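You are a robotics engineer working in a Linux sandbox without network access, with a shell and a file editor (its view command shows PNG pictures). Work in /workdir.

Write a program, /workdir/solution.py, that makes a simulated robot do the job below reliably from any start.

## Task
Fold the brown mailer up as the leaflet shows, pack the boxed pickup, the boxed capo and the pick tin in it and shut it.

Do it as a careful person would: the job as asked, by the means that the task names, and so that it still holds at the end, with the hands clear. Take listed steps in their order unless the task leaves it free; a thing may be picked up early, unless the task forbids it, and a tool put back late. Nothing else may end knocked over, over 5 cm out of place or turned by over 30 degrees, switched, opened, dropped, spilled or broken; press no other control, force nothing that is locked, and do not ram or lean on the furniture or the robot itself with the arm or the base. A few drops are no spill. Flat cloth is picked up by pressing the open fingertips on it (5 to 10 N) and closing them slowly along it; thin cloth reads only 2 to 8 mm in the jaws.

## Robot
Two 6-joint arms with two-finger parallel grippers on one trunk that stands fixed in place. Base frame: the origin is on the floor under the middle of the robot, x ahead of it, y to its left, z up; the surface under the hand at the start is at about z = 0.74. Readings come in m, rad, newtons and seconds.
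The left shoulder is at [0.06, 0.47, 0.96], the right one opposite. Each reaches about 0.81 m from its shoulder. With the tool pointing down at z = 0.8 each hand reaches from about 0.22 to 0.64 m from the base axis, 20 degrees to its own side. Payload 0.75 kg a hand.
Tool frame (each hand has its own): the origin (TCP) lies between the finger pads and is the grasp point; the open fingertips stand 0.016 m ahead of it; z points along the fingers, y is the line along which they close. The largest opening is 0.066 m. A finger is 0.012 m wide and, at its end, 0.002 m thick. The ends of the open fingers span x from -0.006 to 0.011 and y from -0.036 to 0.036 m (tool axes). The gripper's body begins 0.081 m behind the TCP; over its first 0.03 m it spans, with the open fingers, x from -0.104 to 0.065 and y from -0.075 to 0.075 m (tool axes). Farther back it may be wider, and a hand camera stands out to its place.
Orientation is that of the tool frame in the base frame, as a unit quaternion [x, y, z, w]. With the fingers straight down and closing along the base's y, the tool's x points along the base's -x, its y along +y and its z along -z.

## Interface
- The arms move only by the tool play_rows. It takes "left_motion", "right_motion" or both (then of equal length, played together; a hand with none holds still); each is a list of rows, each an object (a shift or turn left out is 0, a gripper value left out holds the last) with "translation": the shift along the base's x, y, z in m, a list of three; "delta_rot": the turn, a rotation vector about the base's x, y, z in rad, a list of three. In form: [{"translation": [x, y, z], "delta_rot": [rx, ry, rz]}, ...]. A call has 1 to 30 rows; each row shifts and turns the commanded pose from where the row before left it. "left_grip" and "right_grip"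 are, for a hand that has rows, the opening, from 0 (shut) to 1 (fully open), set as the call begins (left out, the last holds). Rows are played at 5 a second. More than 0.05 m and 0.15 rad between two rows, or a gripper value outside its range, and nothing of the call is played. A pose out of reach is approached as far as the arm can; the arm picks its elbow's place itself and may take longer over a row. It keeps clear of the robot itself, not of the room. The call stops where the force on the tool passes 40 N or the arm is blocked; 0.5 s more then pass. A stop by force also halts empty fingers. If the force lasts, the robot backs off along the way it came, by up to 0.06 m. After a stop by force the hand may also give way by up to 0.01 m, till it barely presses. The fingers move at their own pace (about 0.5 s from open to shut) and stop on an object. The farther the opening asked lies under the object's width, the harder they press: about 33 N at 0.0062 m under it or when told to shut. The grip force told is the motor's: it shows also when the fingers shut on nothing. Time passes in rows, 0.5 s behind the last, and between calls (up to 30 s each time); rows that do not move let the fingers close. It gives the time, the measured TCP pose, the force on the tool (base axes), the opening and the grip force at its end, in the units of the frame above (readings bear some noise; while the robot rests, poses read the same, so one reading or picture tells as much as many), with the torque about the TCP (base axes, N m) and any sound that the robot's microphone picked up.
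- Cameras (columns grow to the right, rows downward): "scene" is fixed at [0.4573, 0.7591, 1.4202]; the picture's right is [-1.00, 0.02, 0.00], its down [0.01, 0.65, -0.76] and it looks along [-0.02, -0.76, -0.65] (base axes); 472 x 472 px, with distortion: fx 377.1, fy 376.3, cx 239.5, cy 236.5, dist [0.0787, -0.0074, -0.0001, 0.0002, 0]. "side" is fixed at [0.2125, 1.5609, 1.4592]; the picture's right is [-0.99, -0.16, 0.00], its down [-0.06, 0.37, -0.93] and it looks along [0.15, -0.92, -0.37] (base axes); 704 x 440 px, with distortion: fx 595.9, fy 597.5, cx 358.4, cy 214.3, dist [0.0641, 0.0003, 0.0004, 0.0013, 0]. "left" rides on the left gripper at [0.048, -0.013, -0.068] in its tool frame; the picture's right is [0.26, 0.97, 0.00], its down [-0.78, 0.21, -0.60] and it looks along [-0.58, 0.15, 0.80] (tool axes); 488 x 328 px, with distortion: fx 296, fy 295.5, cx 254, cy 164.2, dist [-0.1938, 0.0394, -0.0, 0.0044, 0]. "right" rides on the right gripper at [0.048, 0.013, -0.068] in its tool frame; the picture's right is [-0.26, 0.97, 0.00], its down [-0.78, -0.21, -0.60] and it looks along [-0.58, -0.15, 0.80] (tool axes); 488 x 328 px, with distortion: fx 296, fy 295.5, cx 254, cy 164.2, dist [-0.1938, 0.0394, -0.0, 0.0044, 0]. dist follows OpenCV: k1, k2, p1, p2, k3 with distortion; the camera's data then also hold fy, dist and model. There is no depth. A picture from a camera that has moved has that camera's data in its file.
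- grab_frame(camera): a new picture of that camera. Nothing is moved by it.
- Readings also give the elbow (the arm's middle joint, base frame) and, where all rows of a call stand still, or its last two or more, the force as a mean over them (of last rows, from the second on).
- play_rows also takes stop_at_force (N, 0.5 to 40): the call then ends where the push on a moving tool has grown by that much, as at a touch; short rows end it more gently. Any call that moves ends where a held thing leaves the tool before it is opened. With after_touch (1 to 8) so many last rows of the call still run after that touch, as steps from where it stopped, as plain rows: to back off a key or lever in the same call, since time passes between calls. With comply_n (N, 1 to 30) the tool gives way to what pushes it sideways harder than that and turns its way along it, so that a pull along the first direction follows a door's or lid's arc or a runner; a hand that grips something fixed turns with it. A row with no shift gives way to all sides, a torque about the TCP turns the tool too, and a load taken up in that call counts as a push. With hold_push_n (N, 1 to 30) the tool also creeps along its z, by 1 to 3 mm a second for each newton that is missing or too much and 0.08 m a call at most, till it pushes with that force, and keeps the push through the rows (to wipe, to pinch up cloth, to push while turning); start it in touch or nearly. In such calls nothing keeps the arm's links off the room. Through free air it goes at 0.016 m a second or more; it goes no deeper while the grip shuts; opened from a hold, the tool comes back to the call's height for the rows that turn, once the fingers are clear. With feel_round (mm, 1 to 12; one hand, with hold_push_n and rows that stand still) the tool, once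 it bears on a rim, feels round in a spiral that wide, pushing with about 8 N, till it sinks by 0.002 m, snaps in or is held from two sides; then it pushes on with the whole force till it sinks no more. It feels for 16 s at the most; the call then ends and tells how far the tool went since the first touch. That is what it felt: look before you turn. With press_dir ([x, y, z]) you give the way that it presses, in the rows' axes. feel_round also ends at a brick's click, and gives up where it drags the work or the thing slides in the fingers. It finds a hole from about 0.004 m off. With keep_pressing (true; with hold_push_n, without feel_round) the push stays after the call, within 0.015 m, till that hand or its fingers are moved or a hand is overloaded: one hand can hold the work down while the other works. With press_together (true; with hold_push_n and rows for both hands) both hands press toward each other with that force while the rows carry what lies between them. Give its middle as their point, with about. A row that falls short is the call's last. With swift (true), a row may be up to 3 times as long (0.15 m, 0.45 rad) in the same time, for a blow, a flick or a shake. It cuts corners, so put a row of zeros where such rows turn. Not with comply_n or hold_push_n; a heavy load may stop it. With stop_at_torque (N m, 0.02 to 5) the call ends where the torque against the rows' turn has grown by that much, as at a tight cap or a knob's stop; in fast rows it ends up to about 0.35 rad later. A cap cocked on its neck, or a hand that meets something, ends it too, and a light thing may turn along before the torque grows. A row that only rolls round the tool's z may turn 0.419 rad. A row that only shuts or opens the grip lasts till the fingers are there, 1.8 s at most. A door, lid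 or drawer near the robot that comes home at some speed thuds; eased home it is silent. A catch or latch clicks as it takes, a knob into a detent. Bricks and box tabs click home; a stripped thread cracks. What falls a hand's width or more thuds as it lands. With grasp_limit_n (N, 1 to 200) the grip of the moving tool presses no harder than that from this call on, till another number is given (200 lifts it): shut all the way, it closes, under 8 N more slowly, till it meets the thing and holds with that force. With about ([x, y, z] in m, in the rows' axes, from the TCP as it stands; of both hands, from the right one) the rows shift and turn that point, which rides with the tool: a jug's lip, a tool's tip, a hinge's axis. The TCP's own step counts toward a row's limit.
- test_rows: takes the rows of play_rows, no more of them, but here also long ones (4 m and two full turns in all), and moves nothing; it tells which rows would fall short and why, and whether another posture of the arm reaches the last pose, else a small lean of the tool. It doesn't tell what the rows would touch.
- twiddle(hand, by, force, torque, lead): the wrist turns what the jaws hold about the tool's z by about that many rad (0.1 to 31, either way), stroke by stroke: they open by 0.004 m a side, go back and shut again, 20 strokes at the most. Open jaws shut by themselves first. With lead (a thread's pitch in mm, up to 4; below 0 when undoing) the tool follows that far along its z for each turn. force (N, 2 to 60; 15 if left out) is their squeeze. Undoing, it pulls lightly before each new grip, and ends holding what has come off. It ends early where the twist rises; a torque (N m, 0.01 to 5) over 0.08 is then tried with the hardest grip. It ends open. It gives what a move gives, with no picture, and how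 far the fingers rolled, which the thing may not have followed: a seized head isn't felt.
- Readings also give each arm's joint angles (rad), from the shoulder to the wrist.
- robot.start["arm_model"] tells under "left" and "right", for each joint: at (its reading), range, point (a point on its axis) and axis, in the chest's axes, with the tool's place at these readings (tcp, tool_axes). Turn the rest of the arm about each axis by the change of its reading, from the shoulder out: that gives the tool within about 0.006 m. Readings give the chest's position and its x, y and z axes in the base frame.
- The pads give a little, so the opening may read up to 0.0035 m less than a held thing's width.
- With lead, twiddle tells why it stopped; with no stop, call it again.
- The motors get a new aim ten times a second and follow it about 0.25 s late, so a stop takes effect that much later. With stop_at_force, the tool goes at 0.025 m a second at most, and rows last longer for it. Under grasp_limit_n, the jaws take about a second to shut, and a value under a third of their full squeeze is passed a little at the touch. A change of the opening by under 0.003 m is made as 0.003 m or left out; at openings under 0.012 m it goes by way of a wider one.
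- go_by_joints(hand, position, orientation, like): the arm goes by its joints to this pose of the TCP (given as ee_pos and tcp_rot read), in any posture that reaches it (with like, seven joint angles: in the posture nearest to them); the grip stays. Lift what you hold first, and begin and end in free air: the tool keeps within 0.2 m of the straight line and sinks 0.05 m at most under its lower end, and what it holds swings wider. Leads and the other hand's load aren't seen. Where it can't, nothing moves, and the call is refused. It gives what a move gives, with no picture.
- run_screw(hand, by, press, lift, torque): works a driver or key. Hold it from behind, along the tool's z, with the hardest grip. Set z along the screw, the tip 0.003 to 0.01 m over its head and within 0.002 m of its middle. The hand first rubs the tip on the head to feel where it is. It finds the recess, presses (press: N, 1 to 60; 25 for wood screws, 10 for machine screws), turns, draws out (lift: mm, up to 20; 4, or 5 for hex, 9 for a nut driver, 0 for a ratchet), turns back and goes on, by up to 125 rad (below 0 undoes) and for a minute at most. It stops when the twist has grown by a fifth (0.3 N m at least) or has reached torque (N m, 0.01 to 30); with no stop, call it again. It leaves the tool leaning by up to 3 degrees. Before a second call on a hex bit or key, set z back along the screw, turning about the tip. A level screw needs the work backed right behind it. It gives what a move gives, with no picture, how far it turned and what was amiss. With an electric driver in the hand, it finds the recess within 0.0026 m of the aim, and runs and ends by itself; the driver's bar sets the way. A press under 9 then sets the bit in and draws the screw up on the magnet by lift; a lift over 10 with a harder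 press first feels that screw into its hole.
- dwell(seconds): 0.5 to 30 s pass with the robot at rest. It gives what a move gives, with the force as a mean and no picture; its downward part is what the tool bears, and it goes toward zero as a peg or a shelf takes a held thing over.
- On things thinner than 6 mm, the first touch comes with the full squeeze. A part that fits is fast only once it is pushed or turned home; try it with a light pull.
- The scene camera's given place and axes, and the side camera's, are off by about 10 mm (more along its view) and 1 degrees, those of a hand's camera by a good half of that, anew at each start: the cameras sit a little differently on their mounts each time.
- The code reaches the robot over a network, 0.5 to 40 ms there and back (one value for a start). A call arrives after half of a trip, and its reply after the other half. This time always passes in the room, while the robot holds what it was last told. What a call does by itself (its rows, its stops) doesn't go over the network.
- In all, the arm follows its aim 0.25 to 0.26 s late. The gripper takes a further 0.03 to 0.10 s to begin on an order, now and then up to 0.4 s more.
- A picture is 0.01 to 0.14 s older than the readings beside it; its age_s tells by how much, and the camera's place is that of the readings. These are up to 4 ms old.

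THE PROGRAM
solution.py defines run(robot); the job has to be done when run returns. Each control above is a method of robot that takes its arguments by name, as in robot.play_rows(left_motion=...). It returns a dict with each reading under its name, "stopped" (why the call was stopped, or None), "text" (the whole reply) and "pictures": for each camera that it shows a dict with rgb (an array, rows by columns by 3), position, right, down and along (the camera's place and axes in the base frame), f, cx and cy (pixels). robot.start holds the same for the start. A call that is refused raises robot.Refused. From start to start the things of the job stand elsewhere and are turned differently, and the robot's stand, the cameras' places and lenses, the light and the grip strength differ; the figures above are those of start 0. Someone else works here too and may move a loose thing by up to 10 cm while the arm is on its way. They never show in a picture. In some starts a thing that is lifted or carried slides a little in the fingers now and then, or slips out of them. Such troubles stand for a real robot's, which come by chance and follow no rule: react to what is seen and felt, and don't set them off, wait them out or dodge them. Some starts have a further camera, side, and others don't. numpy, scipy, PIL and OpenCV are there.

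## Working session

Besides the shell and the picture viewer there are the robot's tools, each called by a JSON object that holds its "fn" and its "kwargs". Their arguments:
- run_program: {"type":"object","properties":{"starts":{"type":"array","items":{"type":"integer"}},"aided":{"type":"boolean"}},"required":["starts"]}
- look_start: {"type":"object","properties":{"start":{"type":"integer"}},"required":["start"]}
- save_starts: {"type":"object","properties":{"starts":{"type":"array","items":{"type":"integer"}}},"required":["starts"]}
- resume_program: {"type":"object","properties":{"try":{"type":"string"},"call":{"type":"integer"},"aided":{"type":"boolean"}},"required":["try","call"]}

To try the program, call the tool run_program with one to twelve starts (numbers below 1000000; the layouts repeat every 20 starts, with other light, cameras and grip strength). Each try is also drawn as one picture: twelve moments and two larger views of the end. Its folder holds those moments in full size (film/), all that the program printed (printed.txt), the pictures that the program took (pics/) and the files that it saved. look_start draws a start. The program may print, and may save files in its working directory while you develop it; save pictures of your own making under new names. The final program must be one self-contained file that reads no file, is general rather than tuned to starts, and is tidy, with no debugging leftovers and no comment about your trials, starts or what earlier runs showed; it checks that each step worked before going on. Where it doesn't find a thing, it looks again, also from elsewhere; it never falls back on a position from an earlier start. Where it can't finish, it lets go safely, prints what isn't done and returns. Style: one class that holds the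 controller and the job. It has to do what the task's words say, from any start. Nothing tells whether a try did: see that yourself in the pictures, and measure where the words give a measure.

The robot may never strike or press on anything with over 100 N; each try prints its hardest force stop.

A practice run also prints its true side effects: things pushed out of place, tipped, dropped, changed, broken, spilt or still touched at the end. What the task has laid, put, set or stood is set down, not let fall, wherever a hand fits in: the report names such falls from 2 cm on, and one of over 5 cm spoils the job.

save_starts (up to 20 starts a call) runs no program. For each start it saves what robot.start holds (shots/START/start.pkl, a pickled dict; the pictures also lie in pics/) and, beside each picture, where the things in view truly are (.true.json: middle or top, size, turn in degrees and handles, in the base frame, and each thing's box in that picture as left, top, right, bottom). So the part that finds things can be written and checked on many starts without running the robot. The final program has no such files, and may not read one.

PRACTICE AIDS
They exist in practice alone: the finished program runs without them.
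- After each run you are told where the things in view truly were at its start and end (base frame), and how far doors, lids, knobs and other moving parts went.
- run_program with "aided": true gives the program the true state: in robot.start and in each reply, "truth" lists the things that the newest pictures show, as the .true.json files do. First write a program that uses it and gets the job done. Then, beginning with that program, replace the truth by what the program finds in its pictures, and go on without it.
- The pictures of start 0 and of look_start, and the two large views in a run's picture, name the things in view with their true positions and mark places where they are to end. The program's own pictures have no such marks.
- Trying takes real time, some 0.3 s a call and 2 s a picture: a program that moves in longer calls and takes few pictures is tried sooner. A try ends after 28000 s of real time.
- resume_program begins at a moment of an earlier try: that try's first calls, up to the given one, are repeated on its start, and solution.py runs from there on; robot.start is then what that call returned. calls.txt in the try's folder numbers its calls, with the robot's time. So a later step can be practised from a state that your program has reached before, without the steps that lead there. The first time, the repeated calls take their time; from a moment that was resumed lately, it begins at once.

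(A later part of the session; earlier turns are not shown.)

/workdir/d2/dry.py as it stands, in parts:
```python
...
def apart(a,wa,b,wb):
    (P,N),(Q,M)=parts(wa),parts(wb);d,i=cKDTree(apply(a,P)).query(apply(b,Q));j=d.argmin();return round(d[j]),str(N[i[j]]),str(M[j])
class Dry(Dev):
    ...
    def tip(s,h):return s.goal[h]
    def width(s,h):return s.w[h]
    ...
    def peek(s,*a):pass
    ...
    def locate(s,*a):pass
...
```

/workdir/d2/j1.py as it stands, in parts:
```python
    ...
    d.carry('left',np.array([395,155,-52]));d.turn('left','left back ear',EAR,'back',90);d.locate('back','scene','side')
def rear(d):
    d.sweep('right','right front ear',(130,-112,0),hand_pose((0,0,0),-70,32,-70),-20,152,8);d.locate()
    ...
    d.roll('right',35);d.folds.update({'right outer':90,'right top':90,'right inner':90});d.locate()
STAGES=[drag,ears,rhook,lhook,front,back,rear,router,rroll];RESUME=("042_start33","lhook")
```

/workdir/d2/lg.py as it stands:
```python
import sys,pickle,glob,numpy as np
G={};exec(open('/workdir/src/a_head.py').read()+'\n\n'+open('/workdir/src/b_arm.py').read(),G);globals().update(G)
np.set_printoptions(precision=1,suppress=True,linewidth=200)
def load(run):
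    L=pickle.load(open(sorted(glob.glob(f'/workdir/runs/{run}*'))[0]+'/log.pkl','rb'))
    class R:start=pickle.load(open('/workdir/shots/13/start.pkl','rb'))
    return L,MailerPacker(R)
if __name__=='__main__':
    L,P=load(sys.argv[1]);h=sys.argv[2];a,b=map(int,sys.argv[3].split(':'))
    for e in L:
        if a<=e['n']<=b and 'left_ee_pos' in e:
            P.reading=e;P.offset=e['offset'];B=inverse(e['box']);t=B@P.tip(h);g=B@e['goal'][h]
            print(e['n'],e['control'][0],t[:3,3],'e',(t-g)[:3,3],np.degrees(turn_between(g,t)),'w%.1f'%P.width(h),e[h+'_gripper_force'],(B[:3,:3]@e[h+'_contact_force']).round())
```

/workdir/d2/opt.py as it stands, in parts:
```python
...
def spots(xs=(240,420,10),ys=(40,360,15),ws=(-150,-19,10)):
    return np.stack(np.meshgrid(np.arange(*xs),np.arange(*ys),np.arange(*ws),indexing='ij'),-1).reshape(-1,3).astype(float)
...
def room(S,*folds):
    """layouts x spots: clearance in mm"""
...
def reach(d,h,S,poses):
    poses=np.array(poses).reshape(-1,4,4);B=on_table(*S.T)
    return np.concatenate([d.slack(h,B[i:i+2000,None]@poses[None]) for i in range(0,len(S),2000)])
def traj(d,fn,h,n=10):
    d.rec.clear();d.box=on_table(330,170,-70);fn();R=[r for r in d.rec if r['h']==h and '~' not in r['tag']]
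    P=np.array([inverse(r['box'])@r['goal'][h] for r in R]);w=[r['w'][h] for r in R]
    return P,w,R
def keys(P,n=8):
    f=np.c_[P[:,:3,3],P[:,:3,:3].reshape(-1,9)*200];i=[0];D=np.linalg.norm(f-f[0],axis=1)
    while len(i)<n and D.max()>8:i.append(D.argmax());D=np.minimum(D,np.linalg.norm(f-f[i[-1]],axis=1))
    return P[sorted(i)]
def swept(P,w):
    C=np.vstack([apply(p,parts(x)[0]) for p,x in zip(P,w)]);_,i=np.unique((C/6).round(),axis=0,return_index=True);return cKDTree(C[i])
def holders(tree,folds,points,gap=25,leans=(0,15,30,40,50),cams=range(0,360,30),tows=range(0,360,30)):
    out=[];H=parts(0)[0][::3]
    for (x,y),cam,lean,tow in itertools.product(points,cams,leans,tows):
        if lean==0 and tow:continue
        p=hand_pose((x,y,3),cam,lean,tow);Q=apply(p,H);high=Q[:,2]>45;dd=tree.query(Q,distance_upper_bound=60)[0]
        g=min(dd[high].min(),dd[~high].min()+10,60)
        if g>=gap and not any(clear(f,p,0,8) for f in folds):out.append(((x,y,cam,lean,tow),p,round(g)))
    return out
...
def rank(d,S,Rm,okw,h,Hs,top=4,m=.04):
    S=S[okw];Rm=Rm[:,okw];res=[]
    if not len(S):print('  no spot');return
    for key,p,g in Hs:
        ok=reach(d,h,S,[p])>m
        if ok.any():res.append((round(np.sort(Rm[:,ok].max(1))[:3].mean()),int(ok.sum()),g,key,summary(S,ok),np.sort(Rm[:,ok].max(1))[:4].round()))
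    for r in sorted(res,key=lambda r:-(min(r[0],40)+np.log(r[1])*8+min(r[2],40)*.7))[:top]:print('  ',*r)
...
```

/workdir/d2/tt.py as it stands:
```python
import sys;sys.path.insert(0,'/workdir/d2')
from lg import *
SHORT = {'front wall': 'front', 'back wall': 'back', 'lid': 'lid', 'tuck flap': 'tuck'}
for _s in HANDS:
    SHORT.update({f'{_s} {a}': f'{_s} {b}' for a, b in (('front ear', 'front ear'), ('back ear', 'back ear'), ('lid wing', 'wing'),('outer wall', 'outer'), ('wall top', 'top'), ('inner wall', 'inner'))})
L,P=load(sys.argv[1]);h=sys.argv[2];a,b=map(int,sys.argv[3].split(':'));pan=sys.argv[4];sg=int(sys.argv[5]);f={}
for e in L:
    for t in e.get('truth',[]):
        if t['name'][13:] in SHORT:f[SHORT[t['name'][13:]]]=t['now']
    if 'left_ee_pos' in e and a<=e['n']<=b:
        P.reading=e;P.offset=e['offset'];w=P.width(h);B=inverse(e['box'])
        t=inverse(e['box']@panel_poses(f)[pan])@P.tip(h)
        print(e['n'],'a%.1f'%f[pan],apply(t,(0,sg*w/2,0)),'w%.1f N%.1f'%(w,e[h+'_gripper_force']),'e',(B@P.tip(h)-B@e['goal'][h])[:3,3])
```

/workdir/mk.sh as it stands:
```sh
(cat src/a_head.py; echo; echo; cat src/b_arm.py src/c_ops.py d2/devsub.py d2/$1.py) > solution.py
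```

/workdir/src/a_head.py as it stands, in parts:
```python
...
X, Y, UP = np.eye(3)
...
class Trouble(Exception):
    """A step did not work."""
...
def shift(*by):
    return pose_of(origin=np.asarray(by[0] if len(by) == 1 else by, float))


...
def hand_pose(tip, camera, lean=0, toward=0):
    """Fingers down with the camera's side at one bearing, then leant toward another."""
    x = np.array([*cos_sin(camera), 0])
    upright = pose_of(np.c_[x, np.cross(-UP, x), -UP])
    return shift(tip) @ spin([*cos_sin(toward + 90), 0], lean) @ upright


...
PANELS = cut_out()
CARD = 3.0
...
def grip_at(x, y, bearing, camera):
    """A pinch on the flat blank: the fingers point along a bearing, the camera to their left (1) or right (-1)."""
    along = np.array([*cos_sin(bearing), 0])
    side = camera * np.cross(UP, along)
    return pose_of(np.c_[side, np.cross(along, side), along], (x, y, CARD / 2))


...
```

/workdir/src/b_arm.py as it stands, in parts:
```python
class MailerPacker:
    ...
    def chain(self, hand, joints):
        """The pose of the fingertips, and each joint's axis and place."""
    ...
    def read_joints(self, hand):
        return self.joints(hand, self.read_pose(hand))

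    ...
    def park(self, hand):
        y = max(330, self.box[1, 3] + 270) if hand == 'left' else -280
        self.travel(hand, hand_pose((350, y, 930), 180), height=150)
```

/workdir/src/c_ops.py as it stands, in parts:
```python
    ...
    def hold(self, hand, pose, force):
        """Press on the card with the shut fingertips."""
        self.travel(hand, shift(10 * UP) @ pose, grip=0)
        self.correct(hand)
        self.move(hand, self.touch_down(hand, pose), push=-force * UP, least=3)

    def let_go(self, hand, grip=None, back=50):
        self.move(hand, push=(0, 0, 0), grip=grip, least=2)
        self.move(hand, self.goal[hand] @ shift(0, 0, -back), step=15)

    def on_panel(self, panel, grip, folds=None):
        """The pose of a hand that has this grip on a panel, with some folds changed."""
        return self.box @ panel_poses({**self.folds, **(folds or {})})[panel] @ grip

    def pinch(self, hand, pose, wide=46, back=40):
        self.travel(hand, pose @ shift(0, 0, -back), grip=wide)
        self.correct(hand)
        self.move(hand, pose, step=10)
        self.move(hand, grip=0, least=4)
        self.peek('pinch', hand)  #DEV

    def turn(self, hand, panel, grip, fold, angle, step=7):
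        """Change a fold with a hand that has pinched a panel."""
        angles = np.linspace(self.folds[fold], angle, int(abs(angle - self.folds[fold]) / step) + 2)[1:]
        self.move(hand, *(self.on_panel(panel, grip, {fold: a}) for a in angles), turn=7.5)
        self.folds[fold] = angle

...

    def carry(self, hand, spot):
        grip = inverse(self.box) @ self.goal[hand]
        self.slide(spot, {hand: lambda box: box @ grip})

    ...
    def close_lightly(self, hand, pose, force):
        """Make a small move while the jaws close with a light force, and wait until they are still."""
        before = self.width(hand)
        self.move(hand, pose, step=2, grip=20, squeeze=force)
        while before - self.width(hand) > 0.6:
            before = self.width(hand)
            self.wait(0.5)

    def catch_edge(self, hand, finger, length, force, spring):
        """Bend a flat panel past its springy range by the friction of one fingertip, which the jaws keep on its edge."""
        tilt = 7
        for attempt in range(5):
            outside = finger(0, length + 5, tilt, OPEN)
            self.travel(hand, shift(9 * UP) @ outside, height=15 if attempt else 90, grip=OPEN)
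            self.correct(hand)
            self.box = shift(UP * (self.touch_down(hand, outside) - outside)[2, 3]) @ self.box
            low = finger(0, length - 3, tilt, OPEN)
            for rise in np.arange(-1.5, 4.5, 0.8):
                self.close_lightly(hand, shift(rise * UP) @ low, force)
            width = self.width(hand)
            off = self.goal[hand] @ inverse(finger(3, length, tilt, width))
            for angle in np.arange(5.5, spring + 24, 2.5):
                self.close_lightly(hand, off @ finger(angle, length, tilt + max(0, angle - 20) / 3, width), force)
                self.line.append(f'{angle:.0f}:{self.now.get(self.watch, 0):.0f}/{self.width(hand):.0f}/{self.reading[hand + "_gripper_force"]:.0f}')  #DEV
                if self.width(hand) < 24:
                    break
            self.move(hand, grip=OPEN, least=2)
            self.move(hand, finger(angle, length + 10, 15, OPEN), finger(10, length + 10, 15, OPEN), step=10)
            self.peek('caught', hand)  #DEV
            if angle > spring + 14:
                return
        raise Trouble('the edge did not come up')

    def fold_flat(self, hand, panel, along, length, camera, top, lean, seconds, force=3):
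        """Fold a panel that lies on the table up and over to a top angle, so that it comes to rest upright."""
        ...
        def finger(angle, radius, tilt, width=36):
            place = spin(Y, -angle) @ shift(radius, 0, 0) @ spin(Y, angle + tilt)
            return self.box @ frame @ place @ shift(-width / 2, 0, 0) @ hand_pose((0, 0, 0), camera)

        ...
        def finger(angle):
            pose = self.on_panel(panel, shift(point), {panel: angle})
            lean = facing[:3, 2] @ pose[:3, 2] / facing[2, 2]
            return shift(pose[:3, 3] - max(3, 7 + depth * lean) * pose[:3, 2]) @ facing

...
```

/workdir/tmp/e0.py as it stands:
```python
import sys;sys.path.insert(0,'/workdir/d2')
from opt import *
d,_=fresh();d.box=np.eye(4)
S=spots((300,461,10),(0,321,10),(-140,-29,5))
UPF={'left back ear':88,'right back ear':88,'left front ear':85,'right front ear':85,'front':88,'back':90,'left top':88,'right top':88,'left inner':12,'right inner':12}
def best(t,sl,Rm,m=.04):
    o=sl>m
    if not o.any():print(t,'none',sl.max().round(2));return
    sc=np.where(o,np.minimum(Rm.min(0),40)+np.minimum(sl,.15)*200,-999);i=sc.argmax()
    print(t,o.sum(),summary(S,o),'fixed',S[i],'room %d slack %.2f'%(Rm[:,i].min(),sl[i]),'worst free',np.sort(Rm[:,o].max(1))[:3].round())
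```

{"fn": "resume_program", "kwargs": {"try": "042_start33", "call": 273, "aided": true}}

```text
start 33: the program ran to its end; ended at 519 s after 89 calls; force stops 1, the hardest at 45 N; side effects: order box right front ear is still touched; order box left back ear is still touched; picture: runs/043_start33/film.png
truly, at the start (base frame, m): brown mailer middle [0.318, 0.037, 0.741], turned -68.0 degrees; boxed pickup middle [0.357, -0.29, 0.76], turned -87.0 degrees; brown mailer inside top [0.321, 0.038, 0.743], turned -68.0 degrees; boxed capo middle [0.511, -0.283, 0.758], turned -87.0 degrees; pick tin middle [0.434, -0.286, 0.757], turned -87.0 degrees; brown mailer back wall middle [0.407, 0.073, 0.741], turned to -0.0 degrees (shut 90.0, open 0.0); brown mailer front wall middle [0.229, 0.001, 0.741], turned to 0.0 degrees (shut 90.0, open 0.0); brown mailer right outer wall middle [0.369, -0.091, 0.741], turned to 0.0 degrees (shut 90.0, open 0.0); brown mailer right back ear middle [0.453, -0.046, 0.741], turned to 0.0 degrees (shut 90.0, open 0.0); brown mailer left back ear middle [0.358, 0.19, 0.741], turned to 0.0 degrees (shut 90.0, open 0.0); brown mailer left outer wall middle [0.266, 0.165, 0.741], turned to 0.0 degrees (shut 90.0, open 0.0); brown mailer lid middle [0.495, 0.108, 0.741], turned to -0.0 degrees (shut 90.0, open 0.0); brown mailer right wall top middle [0.383, -0.126, 0.741], turned to 0.0 degrees (shut 90.0, open 0.0); brown mailer right front ear middle [0.277, -0.117, 0.741], turned to -0.0 degrees (shut 90.0, open 0.0); red goods board middle [0.432, -0.287, 0.744], turned -87.0 degrees; brown mailer left front ear middle [0.182, 0.12, 0.741], turned to -0.0 degrees (shut 90.0, open 0.0)
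truly, at the end (base frame, m): brown mailer middle [0.391, 0.159, 0.741], turned -53.0 degrees; boxed pickup middle [0.357, -0.29, 0.76], turned -87.0 degrees; boxed capo middle [0.511, -0.283, 0.758], turned -87.0 degrees; pick tin middle [0.434, -0.286, 0.757], turned -87.0 degrees; brown mailer left back ear middle [0.362, 0.261, 0.778], turned to 92.2 degrees (shut 90.0, open 0.0); brown mailer right front ear middle [0.393, 0.0, 0.741], turned to -0.0 degrees (shut 90.0, open 0.0); brown mailer left outer wall middle [0.308, 0.269, 0.742], turned to 0.2 degrees (shut 90.0, open 0.0); brown mailer left inner wall middle [0.291, 0.291, 0.782], turned to 10.6 degrees (shut 90.0, open 0.0); brown mailer left wall top middle [0.287, 0.296, 0.745], turned to 90.3 degrees (shut 90.0, open 0.0); brown mailer left lid wing middle [0.381, 0.299, 0.87], turned to 0.0 degrees (shut 90.0, open 0.0); brown mailer back wall middle [0.443, 0.199, 0.776], turned to 83.7 degrees (shut 90.0, open 0.0); brown mailer right outer wall middle [0.475, 0.049, 0.742], turned to 0.0 degrees (shut 90.0, open 0.0); brown mailer right inner wall middle [0.491, 0.028, 0.782], turned to 12.2 degrees (shut 90.0, open 0.0); brown mailer front wall middle [0.315, 0.101, 0.741], turned to -0.0 degrees (shut 90.0, open 0.0); brown mailer right wall top middle [0.496, 0.022, 0.745], turned to 90.4 degrees (shut 90.0, open 0.0); brown mailer lid middle [0.452, 0.205, 0.87], turned to -0.5 degrees (shut 90.0, open 0.0)
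truly, parts that move: brown mailer back wall turns from 90 (shut) to 0 (open) degrees: -0 at the start, -0.2 to 83.7 on the way, 83.7 at the end; brown mailer front wall turns from 90 (shut) to 0 (open) degrees: 0 at the start, 0 to 8.2 on the way, -0 at the end; brown mailer right outer wall turns from 90 (shut) to 0 (open) degrees: 0 at the start, 0 to 11.9 on the way, 0 at the end; brown mailer right back ear turns from 90 (shut) to 0 (open) degrees: 0 at the start, 0 to 154.2 on the way, 92 at the end; brown mailer left back ear turns from 90 (shut) to 0 (open) degrees: 0 at the start, 0 to 151.5 on the way, 92.2 at the end; brown mailer left outer wall turns from 90 (shut) to 0 (open) degrees: 0 at the start, 0 to 11.9 on the way, 0.2 at the end; brown mailer lid turns from 90 (shut) to 0 (open) degrees: -0 at the start, -0.5 to 0.2 on the way, -0.5 at the end; brown mailer right wall top turns from 90 (shut) to 0 (open) degrees: 0 at the start, 0 to 154.6 on the way, 90.4 at the end
274 at: box[ 3. -1.  1.] 
281 pinch: box[-2. -1.  0.]  w1.8 e[-2. -1. -2.]
285 at: box[-3. -7. -3.] 
292 at: box[ 2. -0.  1.] 
    6:3/63/3 13:4/59/2 20:5/57/3 28:7/57/4 33:8/58/5
323 caught: box[-3.  5. -1.]  w65.6 e[ 1. -2. -4.]
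329 up: box[-3.  5. -1.]  w35.6 e[ 1. -2. -4.]
331 top: box[-3.  5. -1.]  w35.6 e[ 1. -2. -5.]
334 free: box[-4.  6. -1.]  w35.6 e[ 0.  0. -2.]
340 front: box[-4.  6. -1.] 
CHECK front 341 t=493 [364. 153. -53.] RBE=92 LBE=90 RT=90 LI=11 LT=91 RI=12
348 pinch: box[-1. -1.  0.]  w1.8 e[-2. -1. -3.]
353 back: box[ -2. -10.  -2.] B=83 LBE=92
CHECK back 354 t=512 [386. 150. -54.] B=83 RBE=92 LBE=92 RT=90 LI=11 LT=90 RI=12
TROUBLE 358 the arm was stopped: stopped in row 4 (right hand): the force on the tool passed its limit at 45 N (the readings are from after the stop); the commanded pose is now the measured one ['rear', 'sweep', 'move', 'move_hands']
362 end: box[-4.  9.  1.]  w1.8 e[-4.  7.  2.] w0.0 e[0. 0. 0.]
```

```bash
cd /workdir; python3 d2/tt.py 043 right 294:323 front 1 | cut -c1-100; python3 d2/lg.py 043 left 286:293; python3 d2/lg.py 043 left 320:320;python3 d2/sheet.py 043 292,323,353,360
```

```text
294 a0.2 [ 69.6 -70.4  15.5] w66.0 N0.0 e [-0.  -0.2 -1.4]
295 a0.2 [ 70.7 -72.1  12.5] w66.0 N0.1 e [ 0.7 -1.9 -4.4]
296 a0.2 [ 70.2 -72.7   8.9] w66.0 N0.6 e [ 0.4 -2.5  3. ]
297 a0.2 [ 68.2 -69.9   7.1] w63.4 N4.2 e [-1.2 -6.4  1.1]
298 a0.1 [ 68.1 -69.7   7.1] w63.4 N5.1 e [-1.3 -6.2  1.1]
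299 a0.1 [ 68.2 -70.    7. ] w62.8 N2.8 e [-1.5 -6.3  0.3]
300 a0.1 [ 68.2 -69.9   7.1] w63.0 N3.3 e [-1.5 -6.2  0.3]
301 a0.2 [ 68.1 -69.9   7.2] w62.8 N2.6 e [-1.7 -6.1 -0.3]
302 a0.4 [ 68.1 -69.9   7.4] w62.8 N2.7 e [-1.7 -6.2 -0.9]
303 a0.7 [ 67.9 -69.8   7.8] w62.8 N3.2 e [-2.  -6.  -1.2]
304 a1.9 [ 67.6 -69.6   8.9] w63.0 N3.7 e [-2.2 -5.7 -0.7]
305 a2.1 [ 67.5 -69.5   9.1] w63.0 N3.4 e [-2.4 -5.6 -1.3]
306 a2.2 [ 67.3 -69.6   9.2] w62.8 N3.0 e [-2.5 -5.6 -2. ]
307 a2.8 [ 67.2 -70.   10.1] w62.8 N3.4 e [-2.7 -6.1 -3.9]
308 a3.0 [ 67.1 -70.   10.4] w62.8 N2.7 e [-2.7 -6.4 -6.6]
309 a3.6 [ 66.8 -73.1  10.4] w59.2 N2.7 e [-3.  -8.1 -9. ]
310 a3.8 [ 66.9 -73.2  11. ] w59.2 N2.8 e [-3.  -8.1 -8.4]
311 a4.1 [ 66.5 -73.   12.1] w59.2 N2.4 e [ -3.3  -8.4 -10.1]
312 a4.8 [ 66.8 -74.9  14.6] w57.0 N3.6 e [ -3.1  -9.6 -10. ]
313 a4.8 [ 66.6 -74.5  15.2] w57.2 N2.7 e [-3.3 -9.3 -9.5]
314 a4.9 [ 66.4 -75.   16.3] w56.8 N2.5 e [ -3.5 -10.3 -11.1]
315 a5.4 [ 66.4 -74.8  18.4] w57.0 N3.2 e [ -3.3 -10.9 -11.9]
316 a6.0 [ 65.7 -74.6  21.4] w57.2 N3.3 e [ -3.9 -11.2 -12.5]
317 a6.4 [ 65.1 -74.6  23.8] w57.2 N3.8 e [ -4.4 -12.  -13.7]
318 a7.2 [ 64.9 -74.9  27.3] w57.2 N3.8 e [ -4.7 -12.7 -13.4]
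319 a7.8 [ 64.1 -74.9  30. ] w57.4 N4.3 e [ -5.5 -13.6 -14.1]
320 a8.2 [ 63.4 -74.7  32.2] w57.6 N5.1 e [ -6.2 -14.4 -15.2]
321 a-0.0 [ 71.1 -58.1  43. ] w65.6 N0.0 e [ 1.  -6.1 -7.4]
322 a-0.0 [ 71.5 -78.4  26.5] w65.6 N0.0 e [ 1.5 -2.4 -4.2]
286 p [-30.6  27.8 109.1] e [-100.6  -24.2   -0.9] [ 18.6 -22.1 -85.2] w29.8 0.0 [-8. -4.  2.]
287 p [ 67.6  51.2 106.5] e [-2.4 -0.8 -3.5] [-0.   0.2  0. ] w29.8 0.1 [-11.  -5.   3.]
288 p [68.1 51.5 10. ] e [-1.9 -0.5 -3. ] [-0.   0.4  0.2] w0.0 25.9 [-11.  -4.   4.]
289 p [69.9 52.2 11.3] e [-0.1  0.2 -1.7] [0.1 0.  0.2] w0.0 25.7 [-1. -2. -6.]
290 p [71.6 52.4  6.2] e [1.6 0.4 5.2] [-0.1 -0.5  0.5] w0.0 26.3 [-11.  -4.  14.]
291 p [72.  52.6  5.3] e [ 2.   0.6 -0.9] [ 2.8 -0.5 -1.5] w0.0 25.8 [ 8. -2. 24.]
293 p [70.6 51.8  5.3] e [ 1.9  0.6 -0.9] [ 3.1 -0.6 -1.9] w0.0 26.5 [11.  1. 23.]
320 p [68.2 55.6  4.7] e [-0.5  4.4 -0.5] [ 3.4 -0.6 -2.1] w0.0 25.7 [ 4. -1. 28.]
```

View /workdir/tmp/a.png

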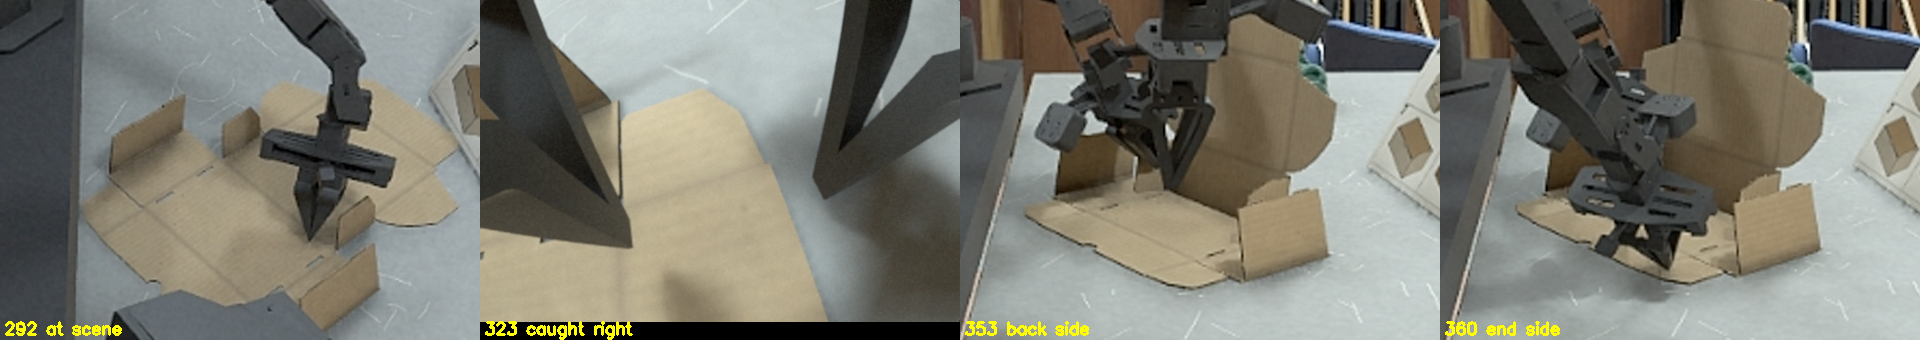

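```bash
cd /workdir; python3 d2/lg.py 043 right 293:329 | awk 'NR<7||NR%3==0'; python3 - <<'E'
import sys;sys.path.insert(0,'d2')
from dry import *
import lg
L,P=lg.load('043')
for e in L:
    if e['n'] in (295,296,300,320):
        P.reading=e;P.offset=e['offset'];print(e['n'],apart(P.tip('left'),0,P.tip('right'),60),np.array2string(P.read_joints('right'),precision=2),np.array(e['right_elbow'])*1000,np.array(e['left_elbow'])*1000,e['stopped'],P.chain('right',P.read_joints('right'))[2][-1],P.chain('left',P.read_joints('left'))[2][-1])
E
```

```text
293 p [  69.9 -104.2   86.6] e [-0.1 -1.3 -3.4] [-0.2  0.   0.4] w0.0 26.4 [  8. -15.  -0.]
294 p [  70.  -103.2   11.6] e [-0.  -0.2 -1.4] [-0.2 -0.2  0.6] w66.0 0.0 [-1.  2.  4.]
295 p [  70.7 -104.8    8.6] e [ 0.7 -1.9 -4.4] [-0.2 -0.3  0.1] w66.0 0.1 [-7. 17. -5.]
296 p [  70.4 -105.5    5. ] e [ 0.4 -2.5  3. ] [-0.2 -0.2  0.4] w66.0 0.6 [ 4. -6. 16.]
297 p [  68.8 -101.4    3.7] e [-1.2 -6.4  1.1] [-0.7 -0.6  1. ] w63.4 4.2 [  9. -22.  14.]
298 d [  68.7 -101.2    3.7] e [-1.3 -6.2  1.1] [-0.7 -0.6  1. ] w63.4 5.1 [  9. -21.  14.]
301 p [  68.3 -101.     3.8] e [-1.7 -6.1 -0.3] [-0.8 -0.1  0.3] w62.8 2.6 [  4. -10.  -3.]
304 p [  67.8 -100.6    5.8] e [-2.2 -5.7 -0.7] [-0.9 -0.1  0.3] w63.0 3.7 [  6. -15.  -2.]
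307 p [  67.3 -100.8    7.2] e [-2.7 -6.1 -3.9] [-1.  -0.2  0.3] w62.8 3.4 [-1.  1. -6.]
310 d [  67.  -102.     8.7] e [-3.  -8.1 -8.4] [-1.2 -0.2  0.3] w59.2 2.8 [-1. -4. -8.]
313 d [  66.7 -101.8   13.5] e [-3.3 -9.3 -9.5] [-1.5 -0.3  0.1] w57.2 2.7 [-1. -2. -8.]
316 p [  66.1 -100.8   19.6] e [ -3.9 -11.2 -12.5] [-1.9 -0.6  0.6] w57.2 3.3 [-8. 15. -8.]
319 p [ 64.5 -99.3  27.4] e [ -5.5 -13.6 -14.1] [-2.2 -0.7  0.7] w57.4 4.3 [-7. 11. -6.]
322 p [  71.5 -110.1   18.1] e [ 1.5 -2.4 -4.2] [-0.2 -0.  -0.1] w65.6 0.0 [-1.  1.  5.]
326 p [  68.1 -122.     8.3] e [-1.9 -2.8 -0.9] [-0.2  0.1  0.6] w36.0 1.1 [  7. -15.  11.]
295 (63, 'cam', 'rail') [ 1.1  -0.48  0.96 -0.04  0.96  2.03] [ 183.9 -229.  1101. ] [ 283.1  340.  1125. ] None [306.2   7.5 962.4] [484.4 221.9 936.3]
296 (64, 'cam', 'rail') [ 1.09 -0.48  0.97 -0.04  0.95  2.02] [ 185.1 -228.  1099.9] [ 283.1  340.  1125. ] None [305.8   6.7 958.8] [484.3 222.4 936.1]
300 (58, 'cam', 'rail') [ 1.09 -0.45  0.92 -0.03  0.98  2.02] [ 186.8 -226.  1094.1] [ 283.1  340.  1125. ] None [309.6  12.1 958.6] [484.  222.7 936.2]
320 (69, 'cam', 'rail') [ 1.11 -0.51  0.95 -0.07  0.97  2.04] [ 178.9 -231.  1110.1] [ 283.1  341.9 1124.9] None [299.8  12.  982.9] [485.7 225.4 937.1]
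```

```bash
cd /workdir; ls runs/043_start33/film
```

```text
00_29s.png
01_52s.png
02_76s.png
03_112s.png
04_141s.png
05_188s.png
06_222s.png
07_278s.png
08_343s.png
09_403s.png
10_492s.png
11_519s.png
```

```bash
cd /workdir; python3 - <<'E'
import sys;sys.path.insert(0,'d2')
import lg
L,P=lg.load('043')
for e in L:
    if e['n'] in (300,307,313,317,320):
        T={t['name'][13:]:t for t in e.get('truth',[]) if t['name'].startswith('brown')}
        print(e['n'],T[''],T.get('back wall',{}).get('now'),T['front wall'].get('centre'))
E
```

```text
300 {'name': 'brown mailer', 'centre': [0.362, 0.147, 0.742], 'size': [0.206, 0.123, 0.003], 'yaw': -52.0, 'tilt': 0, 'foot_top_z': [0.74, 0.743]} 0.0 [0.286, 0.089, 0.742]
307 {'name': 'brown mailer', 'centre': [0.362, 0.148, 0.742], 'size': [0.206, 0.123, 0.003], 'yaw': -53.0, 'tilt': 0, 'foot_top_z': [0.74, 0.743]} 0.0 [0.286, 0.09, 0.743]
313 {'name': 'brown mailer', 'centre': [0.363, 0.15, 0.743], 'size': [0.206, 0.123, 0.003], 'yaw': -53.0, 'tilt': 1, 'foot_top_z': [0.74, 0.746]} 1.4 [0.287, 0.092, 0.748]
317 {'name': 'brown mailer', 'centre': [0.363, 0.15, 0.745], 'size': [0.206, 0.123, 0.003], 'yaw': -53.0, 'tilt': 3, 'foot_top_z': [0.74, 0.749]} 3.0 [0.288, 0.093, 0.754]
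320 {'name': 'brown mailer', 'centre': [0.364, 0.152, 0.746], 'size': [0.206, 0.123, 0.003], 'yaw': -53.0, 'tilt': 4, 'foot_top_z': [0.74, 0.752]} 4.3 [0.288, 0.095, 0.758]
```

```bash
cd /workdir; python3 d2/lg.py 043 left 346:354; python3 d2/lg.py 043 left 281:283; cat > tmp/o5.py <<'E'
exec(open('tmp/e0.py').read())
F={'left back ear':88,'right back ear':88,'left top':90,'right top':90,'left inner':12,'right inner':12}
S=spots((320,441,10),(60,241,10),(-80,1,5));Rm=room(S,F,{**F,'front':45},{**F,'front':20})
for al in (70,40):
  for lean in (30,40):
    d.folds=dict.fromkeys(PANELS,0.);d.folds.update(F)
    P,w,R=traj(d,lambda:d.fold_flat('right','front',(al,0),69.1,-90,152,lean,5,2),'right')
    sl=reach(d,'right',S,keys(P,12));best(f'{al} {lean}',sl,Rm,.02)
    Hs=holders(swept(P,w),[F,{**F,'front':150}],[(al,15),(al,30),(al-25,20)],gap=25,leans=(20,30,40,50))
    rank(d,S,Rm,sl>.02,'left',Hs,top=4)
E
python3 tmp/o5.py
```

```text
346 p [-102.    95.3   26.3] e [-2.  -0.7 -3.2] [-0.1  0.3 -0.3] w46.4 0.0 [ 8.  9. -9.]
347 p [-101.9   95.1   26.8] e [-1.9 -0.9 -2.7] [-0.1  0.3 -0.3] w1.8 33.6 [1. 2. 1.]
349 p [-99.8  67.2  47. ] e [0.2 1.1 1.4] [-0.4 -0.3  0.1] w1.8 32.6 [ 9.  5. -3.]
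350 p [-101.6   64.6   45.7] e [-1.7 -1.6  0. ] [-0.   0.5 -0.4] w1.8 32.8 [-9. -6.  2.]
351 p [-99.   33.4  37.9] e [ 1.  -0.2  2. ] [-0.5 -0.2  0.5] w1.8 33.1 [ 1. -0.  7.]
354 d [-98.9  40.1  37.8] e [ 0.9 -0.2  1.9] [-0.1 -0.   0.3] w1.8 33.1 [-0. -0.  8.]
282 p [-165.9   -1.2   49.1] e [-2.3 -1.2 -1.2] [-0.1  0.6 -1.3] w1.8 33.1 [-8. -1.  0.]
283 p [-165.6   -1.6   49.3] e [-1.9 -1.6 -1. ] [-0.1  0.5 -0.3] w29.8 0.0 [-6. -2.  1.]
70 30 1432 x:320..440 y:60..200 w:-80..0 fixed [340. 100.   0.] room -3 slack 0.15 worst free [11. 23. 31.]
   22 1364 30 (45, 20, 300, 40, 120) x:320..440 y:60..200 w:-75..0 [11. 23. 31. 33.]
   22 1311 29 (70, 30, 270, 40, 120) x:320..440 y:60..200 w:-70..0 [11. 23. 31. 33.]
   22 1360 28 (45, 20, 240, 40, 120) x:320..440 y:60..200 w:-75..0 [11. 23. 31. 33.]
   22 1362 27 (45, 20, 270, 40, 120) x:320..440 y:60..200 w:-75..0 [11. 23. 31. 33.]
70 40 1586 x:320..440 y:60..210 w:-80..0 fixed [350. 120.  -5.] room 6 slack 0.16 worst free [21. 31. 34.]
   29 1521 37 (45, 20, 210, 40, 120) x:320..440 y:60..210 w:-75..0 [21. 31. 34. 36.]
   29 1520 37 (45, 20, 30, 40, 120) x:320..440 y:60..210 w:-75..0 [21. 31. 34. 36.]
   29 1519 36 (45, 20, 240, 40, 120) x:320..440 y:60..210 w:-75..0 [21. 31. 34. 36.]
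   29 1477 36 (70, 30, 180, 40, 120) x:320..440 y:60..210 w:-70..0 [21. 31. 34. 36.]
40 30 1300 x:320..440 y:60..190 w:-75..0 fixed [350. 120.   0.] room 14 slack 0.13 worst free [24. 31. 31.]
   29 1214 30 (15, 20, 300, 40, 120) x:320..440 y:60..190 w:-75..0 [24. 31. 31. 35.]
   29 1092 31 (40, 30, 180, 40, 90) x:320..440 y:60..190 w:-55..0 [24. 31. 31. 35.]
   29 1237 29 (40, 30, 270, 40, 120) x:320..440 y:60..190 w:-70..0 [24. 31. 31. 35.]
   29 1092 30 (40, 30, 240, 40, 90) x:320..440 y:60..190 w:-55..0 [24. 31. 31. 35.]
40 40 1455 x:320..440 y:60..200 w:-75..0 fixed [360. 130.  -5.] room 19 slack 0.17 worst free [29. 35. 35.]
   33 1231 42 (40, 30, 180, 40, 90) x:320..440 y:60..200 w:-55..0 [29. 35. 35. 40.]
   33 1370 37 (15, 20, 210, 40, 120) x:320..440 y:60..200 w:-75..0 [29. 35. 35. 40.]
   33 1318 37 (15, 20, 30, 40, 120) x:320..440 y:60..200 w:-75..0 [29. 35. 35. 40.]
   33 1394 36 (40, 30, 180, 40, 120) x:320..440 y:60..200 w:-70..0 [29. 35. 35. 40.]
```

```bash
cd /workdir; cat > tmp/o5.py <<'E'
exec(open('tmp/e0.py').read())
F={'left back ear':88,'right back ear':88,'left top':90,'right top':90,'left inner':12,'right inner':12}
S=spots((320,441,5),(60,241,10),(-80,1,10));Rm=room(S,F,{**F,'front':45},{**F,'front':20})
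d.folds=dict.fromkeys(PANELS,0.);d.folds.update(F)
P,w,R=traj(d,lambda:d.fold_flat('right','front',(40,0),69.1,-90,152,40,5,2),'right')
sl=np.minimum(reach(d,'right',S,keys(P,12)),reach(d,'left',S,[hand_pose((40,30,3),180,40,100)]))
for w in range(-70,1,10):
    o=(sl>.02)&(S[:,2]==w)
    if o.any():
        i=np.where(o,Rm.min(0),-999).argmax();print(S[i],sl[i].round(2),[(int(j),round(Rm[j,i])) for j in np.argsort(Rm[:,i])[:5]])
E
python3 tmp/o5.py
```

```text
[410. 160. -60.] 0.04 [(7, -94), (19, -94), (9, -90), (2, -83), (12, -77)]
[380. 120. -50.] 0.03 [(19, -48), (3, -47), (4, -47), (7, -44), (9, -43)]
[350. 150. -40.] 0.04 [(2, -31), (4, -28), (3, -22), (19, -6), (0, -4)]
[340. 150. -30.] 0.13 [(2, -18), (4, -17), (1, -16), (0, -16), (3, -16)]
[345. 150. -20.] 0.23 [(2, -8), (0, -7), (1, -7), (3, -7), (4, -7)]
[355. 140. -10.] 0.18 [(0, 12), (1, 12), (2, 12), (3, 12), (4, 12)]
[360. 140.   0.] 0.04 [(0, 24), (1, 24), (2, 24), (3, 24), (4, 24)]
```

```bash
cd /workdir; python3 - <<'E'
s=open('src/c_ops.py').read()
s=s.replace('''                self.close_lightly(hand, off @ finger(angle, length, tilt + max(0, angle - 20) / 3, width), force)
''','''                self.close_lightly(hand, shift(lift * UP) @ off @ finger(angle, length, tilt + max(0, angle - 20) / 3, width), force)
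                lift = 0.6 * (self.goal[hand] - self.tip(hand))[2, 3] + 0.4 * lift
''').replace('''            width = self.width(hand)
            off =''','''            width, lift = self.width(hand), 0
            off =''')
open('src/c_ops.py','w').write(s)
s=open('d2/j1.py').read()
s=s[:s.index('def carry')]+'''def carry(d):
    d.locate();g=grip_at(-132,96,-8,-1);d.pinch('left',d.on_panel('left back ear',g));d.turn('left','left back ear',g,'back',20);d.peek('lifted','side')
    for s in ((345,160,-55),(364,142,-6)):d.carry('left',np.array(s))
    d.turn('left','left back ear',g,'back',0);d.let_go('left',30);d.locate()
def front(d):
    d.hold('left',d.box@hand_pose((40,30,CARD),180,40,100),15);d.locate()
    d.fold_flat('right','front',(40,0),69.1,-90,152,40,15,force=3);d.park('right');d.let_go('left');d.locate('front','scene','side')
    if not d.folds['front']>60:raise Trouble('front')
EAR=grip_at(-128,96,-62,1)
def back(d):
    d.pinch('left',d.on_panel('left back ear',EAR));d.turn('left','left back ear',EAR,'back',45)
    d.carry('left',np.array([395,155,-52]));d.turn('left','left back ear',EAR,'back',97);d.folds['back']=90;d.locate('back','scene','side')
'''+s[s.index('def rear'):].replace('lhook,front','lhook,carry,front').replace('RESUME=(','RESUME=None and (')
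open('d2/j1.py','w').write(s)
E
sh mk.sh j1; python3 d2/dry.py -v carry front back
```

```text
carry:15 pinch l   f+:LBE=0
carry:15 turn l   f+:LBE=0
carry:17 turn l   f+:LBE=0
back:24 pinch l slack 0.00  f+:LBE=0
back:24 turn l   f+:LBE=0
back:25 turn l slack 0.01  f+:LBE=0
calls 275
```

```bash
cd /workdir; sed -i 's/RESUME=None and /RESUME=/' d2/j1.py; sh mk.sh j1
```

```text
(no output)
```

{"fn": "resume_program", "kwargs": {"try": "042_start33", "call": 273, "aided": true}}

```text
start 33: the program ran to its end; ended at 509 s after 119 calls; force stops 1, the hardest at 40 N; side effects: order box front is still touched; picture: runs/044_start33/film.png
truly, at the start (base frame, m): brown mailer middle [0.318, 0.037, 0.741], turned -68.0 degrees; boxed pickup middle [0.357, -0.29, 0.76], turned -87.0 degrees; brown mailer inside top [0.321, 0.038, 0.743], turned -68.0 degrees; boxed capo middle [0.511, -0.283, 0.758], turned -87.0 degrees; pick tin middle [0.434, -0.286, 0.757], turned -87.0 degrees; brown mailer back wall middle [0.407, 0.073, 0.741], turned to -0.0 degrees (shut 90.0, open 0.0); brown mailer front wall middle [0.229, 0.001, 0.741], turned to 0.0 degrees (shut 90.0, open 0.0); brown mailer right outer wall middle [0.369, -0.091, 0.741], turned to 0.0 degrees (shut 90.0, open 0.0); brown mailer right back ear middle [0.453, -0.046, 0.741], turned to 0.0 degrees (shut 90.0, open 0.0); brown mailer left back ear middle [0.358, 0.19, 0.741], turned to 0.0 degrees (shut 90.0, open 0.0); brown mailer left outer wall middle [0.266, 0.165, 0.741], turned to 0.0 degrees (shut 90.0, open 0.0); brown mailer lid middle [0.495, 0.108, 0.741], turned to -0.0 degrees (shut 90.0, open 0.0); brown mailer right wall top middle [0.383, -0.126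, 0.741], turned to 0.0 degrees (shut 90.0, open 0.0); brown mailer right front ear middle [0.277, -0.117, 0.741], turned to -0.0 degrees (shut 90.0, open 0.0); red goods board middle [0.432, -0.287, 0.744], turned -87.0 degrees; brown mailer left front ear middle [0.182, 0.12, 0.741], turned to -0.0 degrees (shut 90.0, open 0.0)
truly, at the end (base frame, m): brown mailer middle [0.366, 0.146, 0.742], turned -5.0 degrees; boxed pickup middle [0.357, -0.29, 0.76], turned -87.0 degrees; brown mailer inside top [0.366, 0.15, 0.743], turned -5.0 degrees; boxed capo middle [0.511, -0.283, 0.758], turned -87.0 degrees; pick tin middle [0.434, -0.286, 0.757], turned -87.0 degrees; brown mailer front wall middle [0.358, 0.051, 0.746], turned to 7.4 degrees (shut 90.0, open 0.0); brown mailer back wall middle [0.374, 0.242, 0.744], turned to 3.8 degrees (shut 90.0, open 0.0); brown mailer right back ear middle [0.473, 0.23, 0.771], turned to 92.0 degrees (shut 90.0, open 0.0); brown mailer right front ear middle [0.485, 0.041, 0.746], turned to 0.0 degrees (shut 90.0, open 0.0); brown mailer right outer wall middle [0.504, 0.134, 0.742], turned to 0.0 degrees (shut 90.0, open 0.0); brown mailer right inner wall middle [0.53, 0.132, 0.782], turned to 12.2 degrees (shut 90.0, open 0.0); brown mailer right wall top middle [0.538, 0.131, 0.745], turned to 90.7 degrees (shut 90.0, open 0.0); brown mailer left back ear middle [0.275, 0.247, 0.771], turned to 89.8 degrees (shut 90.0, open 0.0); brown mailer lid middle [0.383, 0.336, 0.75], turned to -0.3 degrees (shut 90.0, open 0.0); brown mailer right lid wing middle [0.5, 0.326, 0.75], turned to 0.1 degrees (shut 90.0, open 0.0); brown mailer left front ear middle [0.231, 0.063, 0.746], turned to 0.0 degrees (shut 90.0, open 0.0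)
truly, parts that move: brown mailer back wall turns from 90 (shut) to 0 (open) degrees: -0 at the start, -0 to 18.2 on the way, 3.8 at the end; brown mailer front wall turns from 90 (shut) to 0 (open) degrees: 0 at the start, 0 to 23.9 on the way, 7.4 at the end; brown mailer right outer wall turns from 90 (shut) to 0 (open) degrees: 0 at the start, 0 to 0.1 on the way, 0 at the end; brown mailer right back ear turns from 90 (shut) to 0 (open) degrees: 0 at the start, 0 to 92.1 on the way, 92 at the end; brown mailer left back ear turns from 90 (shut) to 0 (open) degrees: 0 at the start, 0 to 91.2 on the way, 89.8 at the end; brown mailer left outer wall turns from 90 (shut) to 0 (open) degrees: 0 at the start, 0 to 0.1 on the way, 0.1 at the end; brown mailer lid turns from 90 (shut) to 0 (open) degrees: -0 at the start, -0.3 to 1.3 on the way, -0.3 at the end; brown mailer right wall top turns from 90 (shut) to 0 (open) degrees: 0 at the start, 0 to 90.7 on the way, 90.7 at the end
274 at: box[ 3. -1.  1.] 
280 pinch: box[0. 0. 0.]  w1.8 e[-0. -2. -2.]
282 lifted: box[0. 0. 0.] tilt1 B=18
288 at: box[-2.  2. -1.] tilt4 B=4
CHECK carry 289 t=404 [362. 144.  -7.] B=4 RBE=92 LBE=90 RT=91 LI=11 LT=90 RI=12
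295 at: box[ 2. -1. -0.] 
    6:4/63/3 13:14/54/3 16:0/18/0
321 caught: box[-0.  1.  1.]  w66.0 e[ -2.  -3. -11.]
    6:6/60/3 13:1/19/0
346 caught: box[1. 2. 1.]  w65.6 e[ -2.  -4. -13.]
    6:3/59/2 13:16/56/2 20:24/56/2 23:6/21/0
376 caught: box[1. 2. 2.] F=6 w65.6 e[ -2.  -2. -11.]
TROUBLE 388 the arm was stopped: stopped in row 1 (left hand): the force on the tool passed its limit at 40 N (the readings are from after the stop); the commanded pose is now the measured one ['front', 'fold_flat', 'catch_edge', 'close_lightly', 'move', 'move_hands']
392 end: box[2. 3. 2.]  w0.0 e[ 2.  4. -0.] w58.2 e[0. 0. 0.]
```

```bash
cd /workdir; python3 d2/tt.py 044 right 297:319 front -1 | cut -c1-100;  python3 d2/tt.py 044 right 354:374 front -1 | cut -c1-100; python3 d2/lg.py 044 left 292:388 | awk 'NR<4||NR%12==0'
```

```text
297 a1.1 [  37.7 -137.1    4.8] w66.0 N0.0 e [-2.4 -1.3 -2.9]
298 a1.1 [  37.7 -137.3    2.9] w66.0 N0.0 e [-2.3 -1.6 -4.8]
299 a1.1 [  39.1 -135.8   -0.2] w66.0 N0.6 e [-0.7 -0.1  3.3]
300 a1.0 [  40.2 -131.3   -1.4] w63.2 N3.8 e [ 0.7 -5.   1. ]
301 a1.0 [  40.1 -131.2   -1.4] w63.2 N4.2 e [ 0.6 -4.9  0.9]
302 a2.0 [  40.5 -130.9   -1.5] w63.2 N4.3 e [ 0.9 -4.6  1. ]
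303 a3.6 [  41.4 -129.9   -1.1] w63.2 N4.1 e [ 1.7 -3.6  2.6]
304 a2.7 [  41.2 -130.    -1.2] w63.2 N3.9 e [ 1.5 -3.8  0.7]
305 a2.7 [  41.3 -130.    -1.1] w63.2 N3.9 e [ 1.6 -3.7 -0. ]
306 a2.8 [  41.3 -129.9   -1.1] w63.0 N3.1 e [ 1.6 -3.7 -0.7]
307 a3.0 [  41.3 -129.9   -1.1] w62.8 N2.2 e [ 1.6 -3.8 -1.3]
308 a3.2 [  41.4 -129.9   -1.5] w62.8 N2.7 e [ 1.7 -3.8 -2.2]
309 a4.5 [  41.3 -130.    -1.3] w62.8 N2.6 e [ 1.6 -4.1 -3.5]
310 a5.3 [  42.2 -129.3   -1.1] w59.2 N2.9 e [ 2.4 -5.4 -7.9]
311 a5.5 [  42.2 -129.3   -1.1] w59.2 N2.4 e [ 2.5 -5.4 -7.6]
312 a8.3 [  42.1 -129.3   -1.1] w59.2 N2.1 e [  2.4  -5.7 -10.6]
313 a14.4 [  42.6 -129.3    0.1] w53.6 N3.9 e [ 2.8 -7.6 -9. ]
314 a14.5 [  42.5 -129.3    0.3] w53.6 N2.8 e [ 2.8 -7.5 -8.7]
315 a0.2 [  39.1 -111.6   27.8] w42.4 N0.0 e [-1.  2. -1.]
316 a0.2 [  38.4 -105.4   27.7] w27.6 N0.1 e [-1.6  0.9 -2.2]
317 a0.2 [  37.8 -100.2   28.9] w18.4 N0.1 e [-2.2  1.6 -1.5]
318 a0.2 [  38.  -100.4   29. ] w18.4 N0.1 e [-2.1  1.4 -1.4]
319 a0.2 [  38.1 -124.    23.2] w66.0 N0.1 e [-2.   1.3 -4.2]
354 a0.9 [  41.4 -128.4   -0.5] w62.8 N2.5 e [ 1.6 -2.3  0.7]
355 a1.0 [  41.3 -128.5   -0.5] w62.6 N2.5 e [ 1.5 -2.4  0.1]
356 a2.4 [  41.1 -128.8   -0.4] w62.8 N2.3 e [ 1.4 -2.7  1. ]
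357 a3.0 [  41.4 -128.5   -0.3] w62.8 N2.5 e [ 1.6 -2.4  1. ]
358 a3.4 [  41.5 -128.4   -0.2] w62.8 N2.4 e [ 1.7 -2.3  0.7]
359 a4.0 [  41.5 -128.5   -0.2] w62.8 N2.7 e [ 1.7 -2.3  0.6]
360 a4.3 [  41.5 -128.4   -0.2] w62.6 N2.5 e [ 1.7 -2.3  0.2]
361 a2.9 [  42.2 -127.9   -0.2] w59.2 N3.0 e [ 2.5 -3.7 -4.8]
362 a3.1 [  42.2 -127.8   -0.3] w59.2 N2.3 e [ 2.4 -3.7 -4.6]
363 a4.7 [  41.8 -128.1   -0.2] w59.2 N2.1 e [ 2.1 -4.2 -8.4]
364 a10.9 [  42.  -127.8    0.2] w55.6 N2.7 e [ 2.3 -5.3 -7.7]
365 a11.2 [  42.  -127.9    0.2] w55.8 N2.4 e [ 2.3 -5.2 -7.3]
366 a16.1 [  41.8 -127.9    0.3] w55.6 N2.4 e [ 2.1 -4.7 -5.3]
367 a15.8 [  42.1 -127.9    0.4] w55.6 N2.1 e [ 2.3 -5.5 -7.7]
368 a16.1 [  42.1 -128.     0.4] w55.6 N1.5 e [  2.3  -6.3 -11.2]
369 a23.9 [  42.4 -128.3    1.3] w55.6 N1.7 e [ 2.8 -4.4 -7.1]
370 a6.3 [  40.2 -113.4   29. ] w41.8 N0.1 e [ 0.3  0.3 -2.6]
371 a6.3 [  40.3 -107.5   32. ] w26.8 N0.1 e [ 0.3 -1.  -1.5]
372 a6.3 [  40.3 -103.6   31.1] w20.8 N0.1 e [ 0.3 -0.2 -3.1]
373 a6.3 [  40.3 -103.6   31.3] w20.8 N0.0 e [ 0.3 -0.2 -2.9]
374 a6.3 [  41.  -125.5   31.3] w65.6 N0.0 e [0.9 0.2 2.6]
292 p [39.  31.6 10.1] e [-1.   1.6 -2.9] [0.1 0.3 0. ] w0.0 25.8 [-2. -1. -7.]
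293 p [41.7 29.5  5. ] e [ 1.7 -0.5  4. ] [-0.7 -0.1  0.6] w0.0 25.7 [-10.   4.  14.]
294 p [41.  30.4  4.6] e [ 1.   0.4 -0.4] [ 0.8 -0.6 -0.2] w0.0 25.8 [ 3. -5. 25.]
304 p [38.9 32.2  2.9] e [ 1.   1.5 -0.7] [ 1.1 -0.7 -0.5] w0.0 26.0 [ 2. -2. 27.]
316 d [39.2 33.3  2.9] e [ 1.3  2.5 -0.8] [ 1.2 -0.8 -0.6] w0.0 25.8 [ 1. -2. 28.]
329 p [39.1 33.4  3.2] e [ 1.2  2.7 -0.9] [ 1.4 -0.9 -0.5] w0.0 25.3 [ 1. -2. 27.]
341 d [39.1 33.5  3.3] e [ 1.2  2.8 -0.8] [ 1.4 -0.9 -0.5] w0.0 26.0 [ 1. -2. 28.]
354 p [39.  33.8  3.4] e [ 1.1  3.  -0.9] [ 1.4 -1.  -0.6] w0.0 25.9 [ 0. -2. 28.]
366 p [39.2 34.3  3.8] e [ 1.3  3.5 -0.5] [ 1.4 -1.  -0.6] w0.0 25.6 [ 1. -2. 29.]
379 p [39.2 34.3  3.9] e [ 1.3  3.5 -0.4] [ 1.4 -1.  -0.6] w0.0 26.1 [-0. -1. 27.]
```

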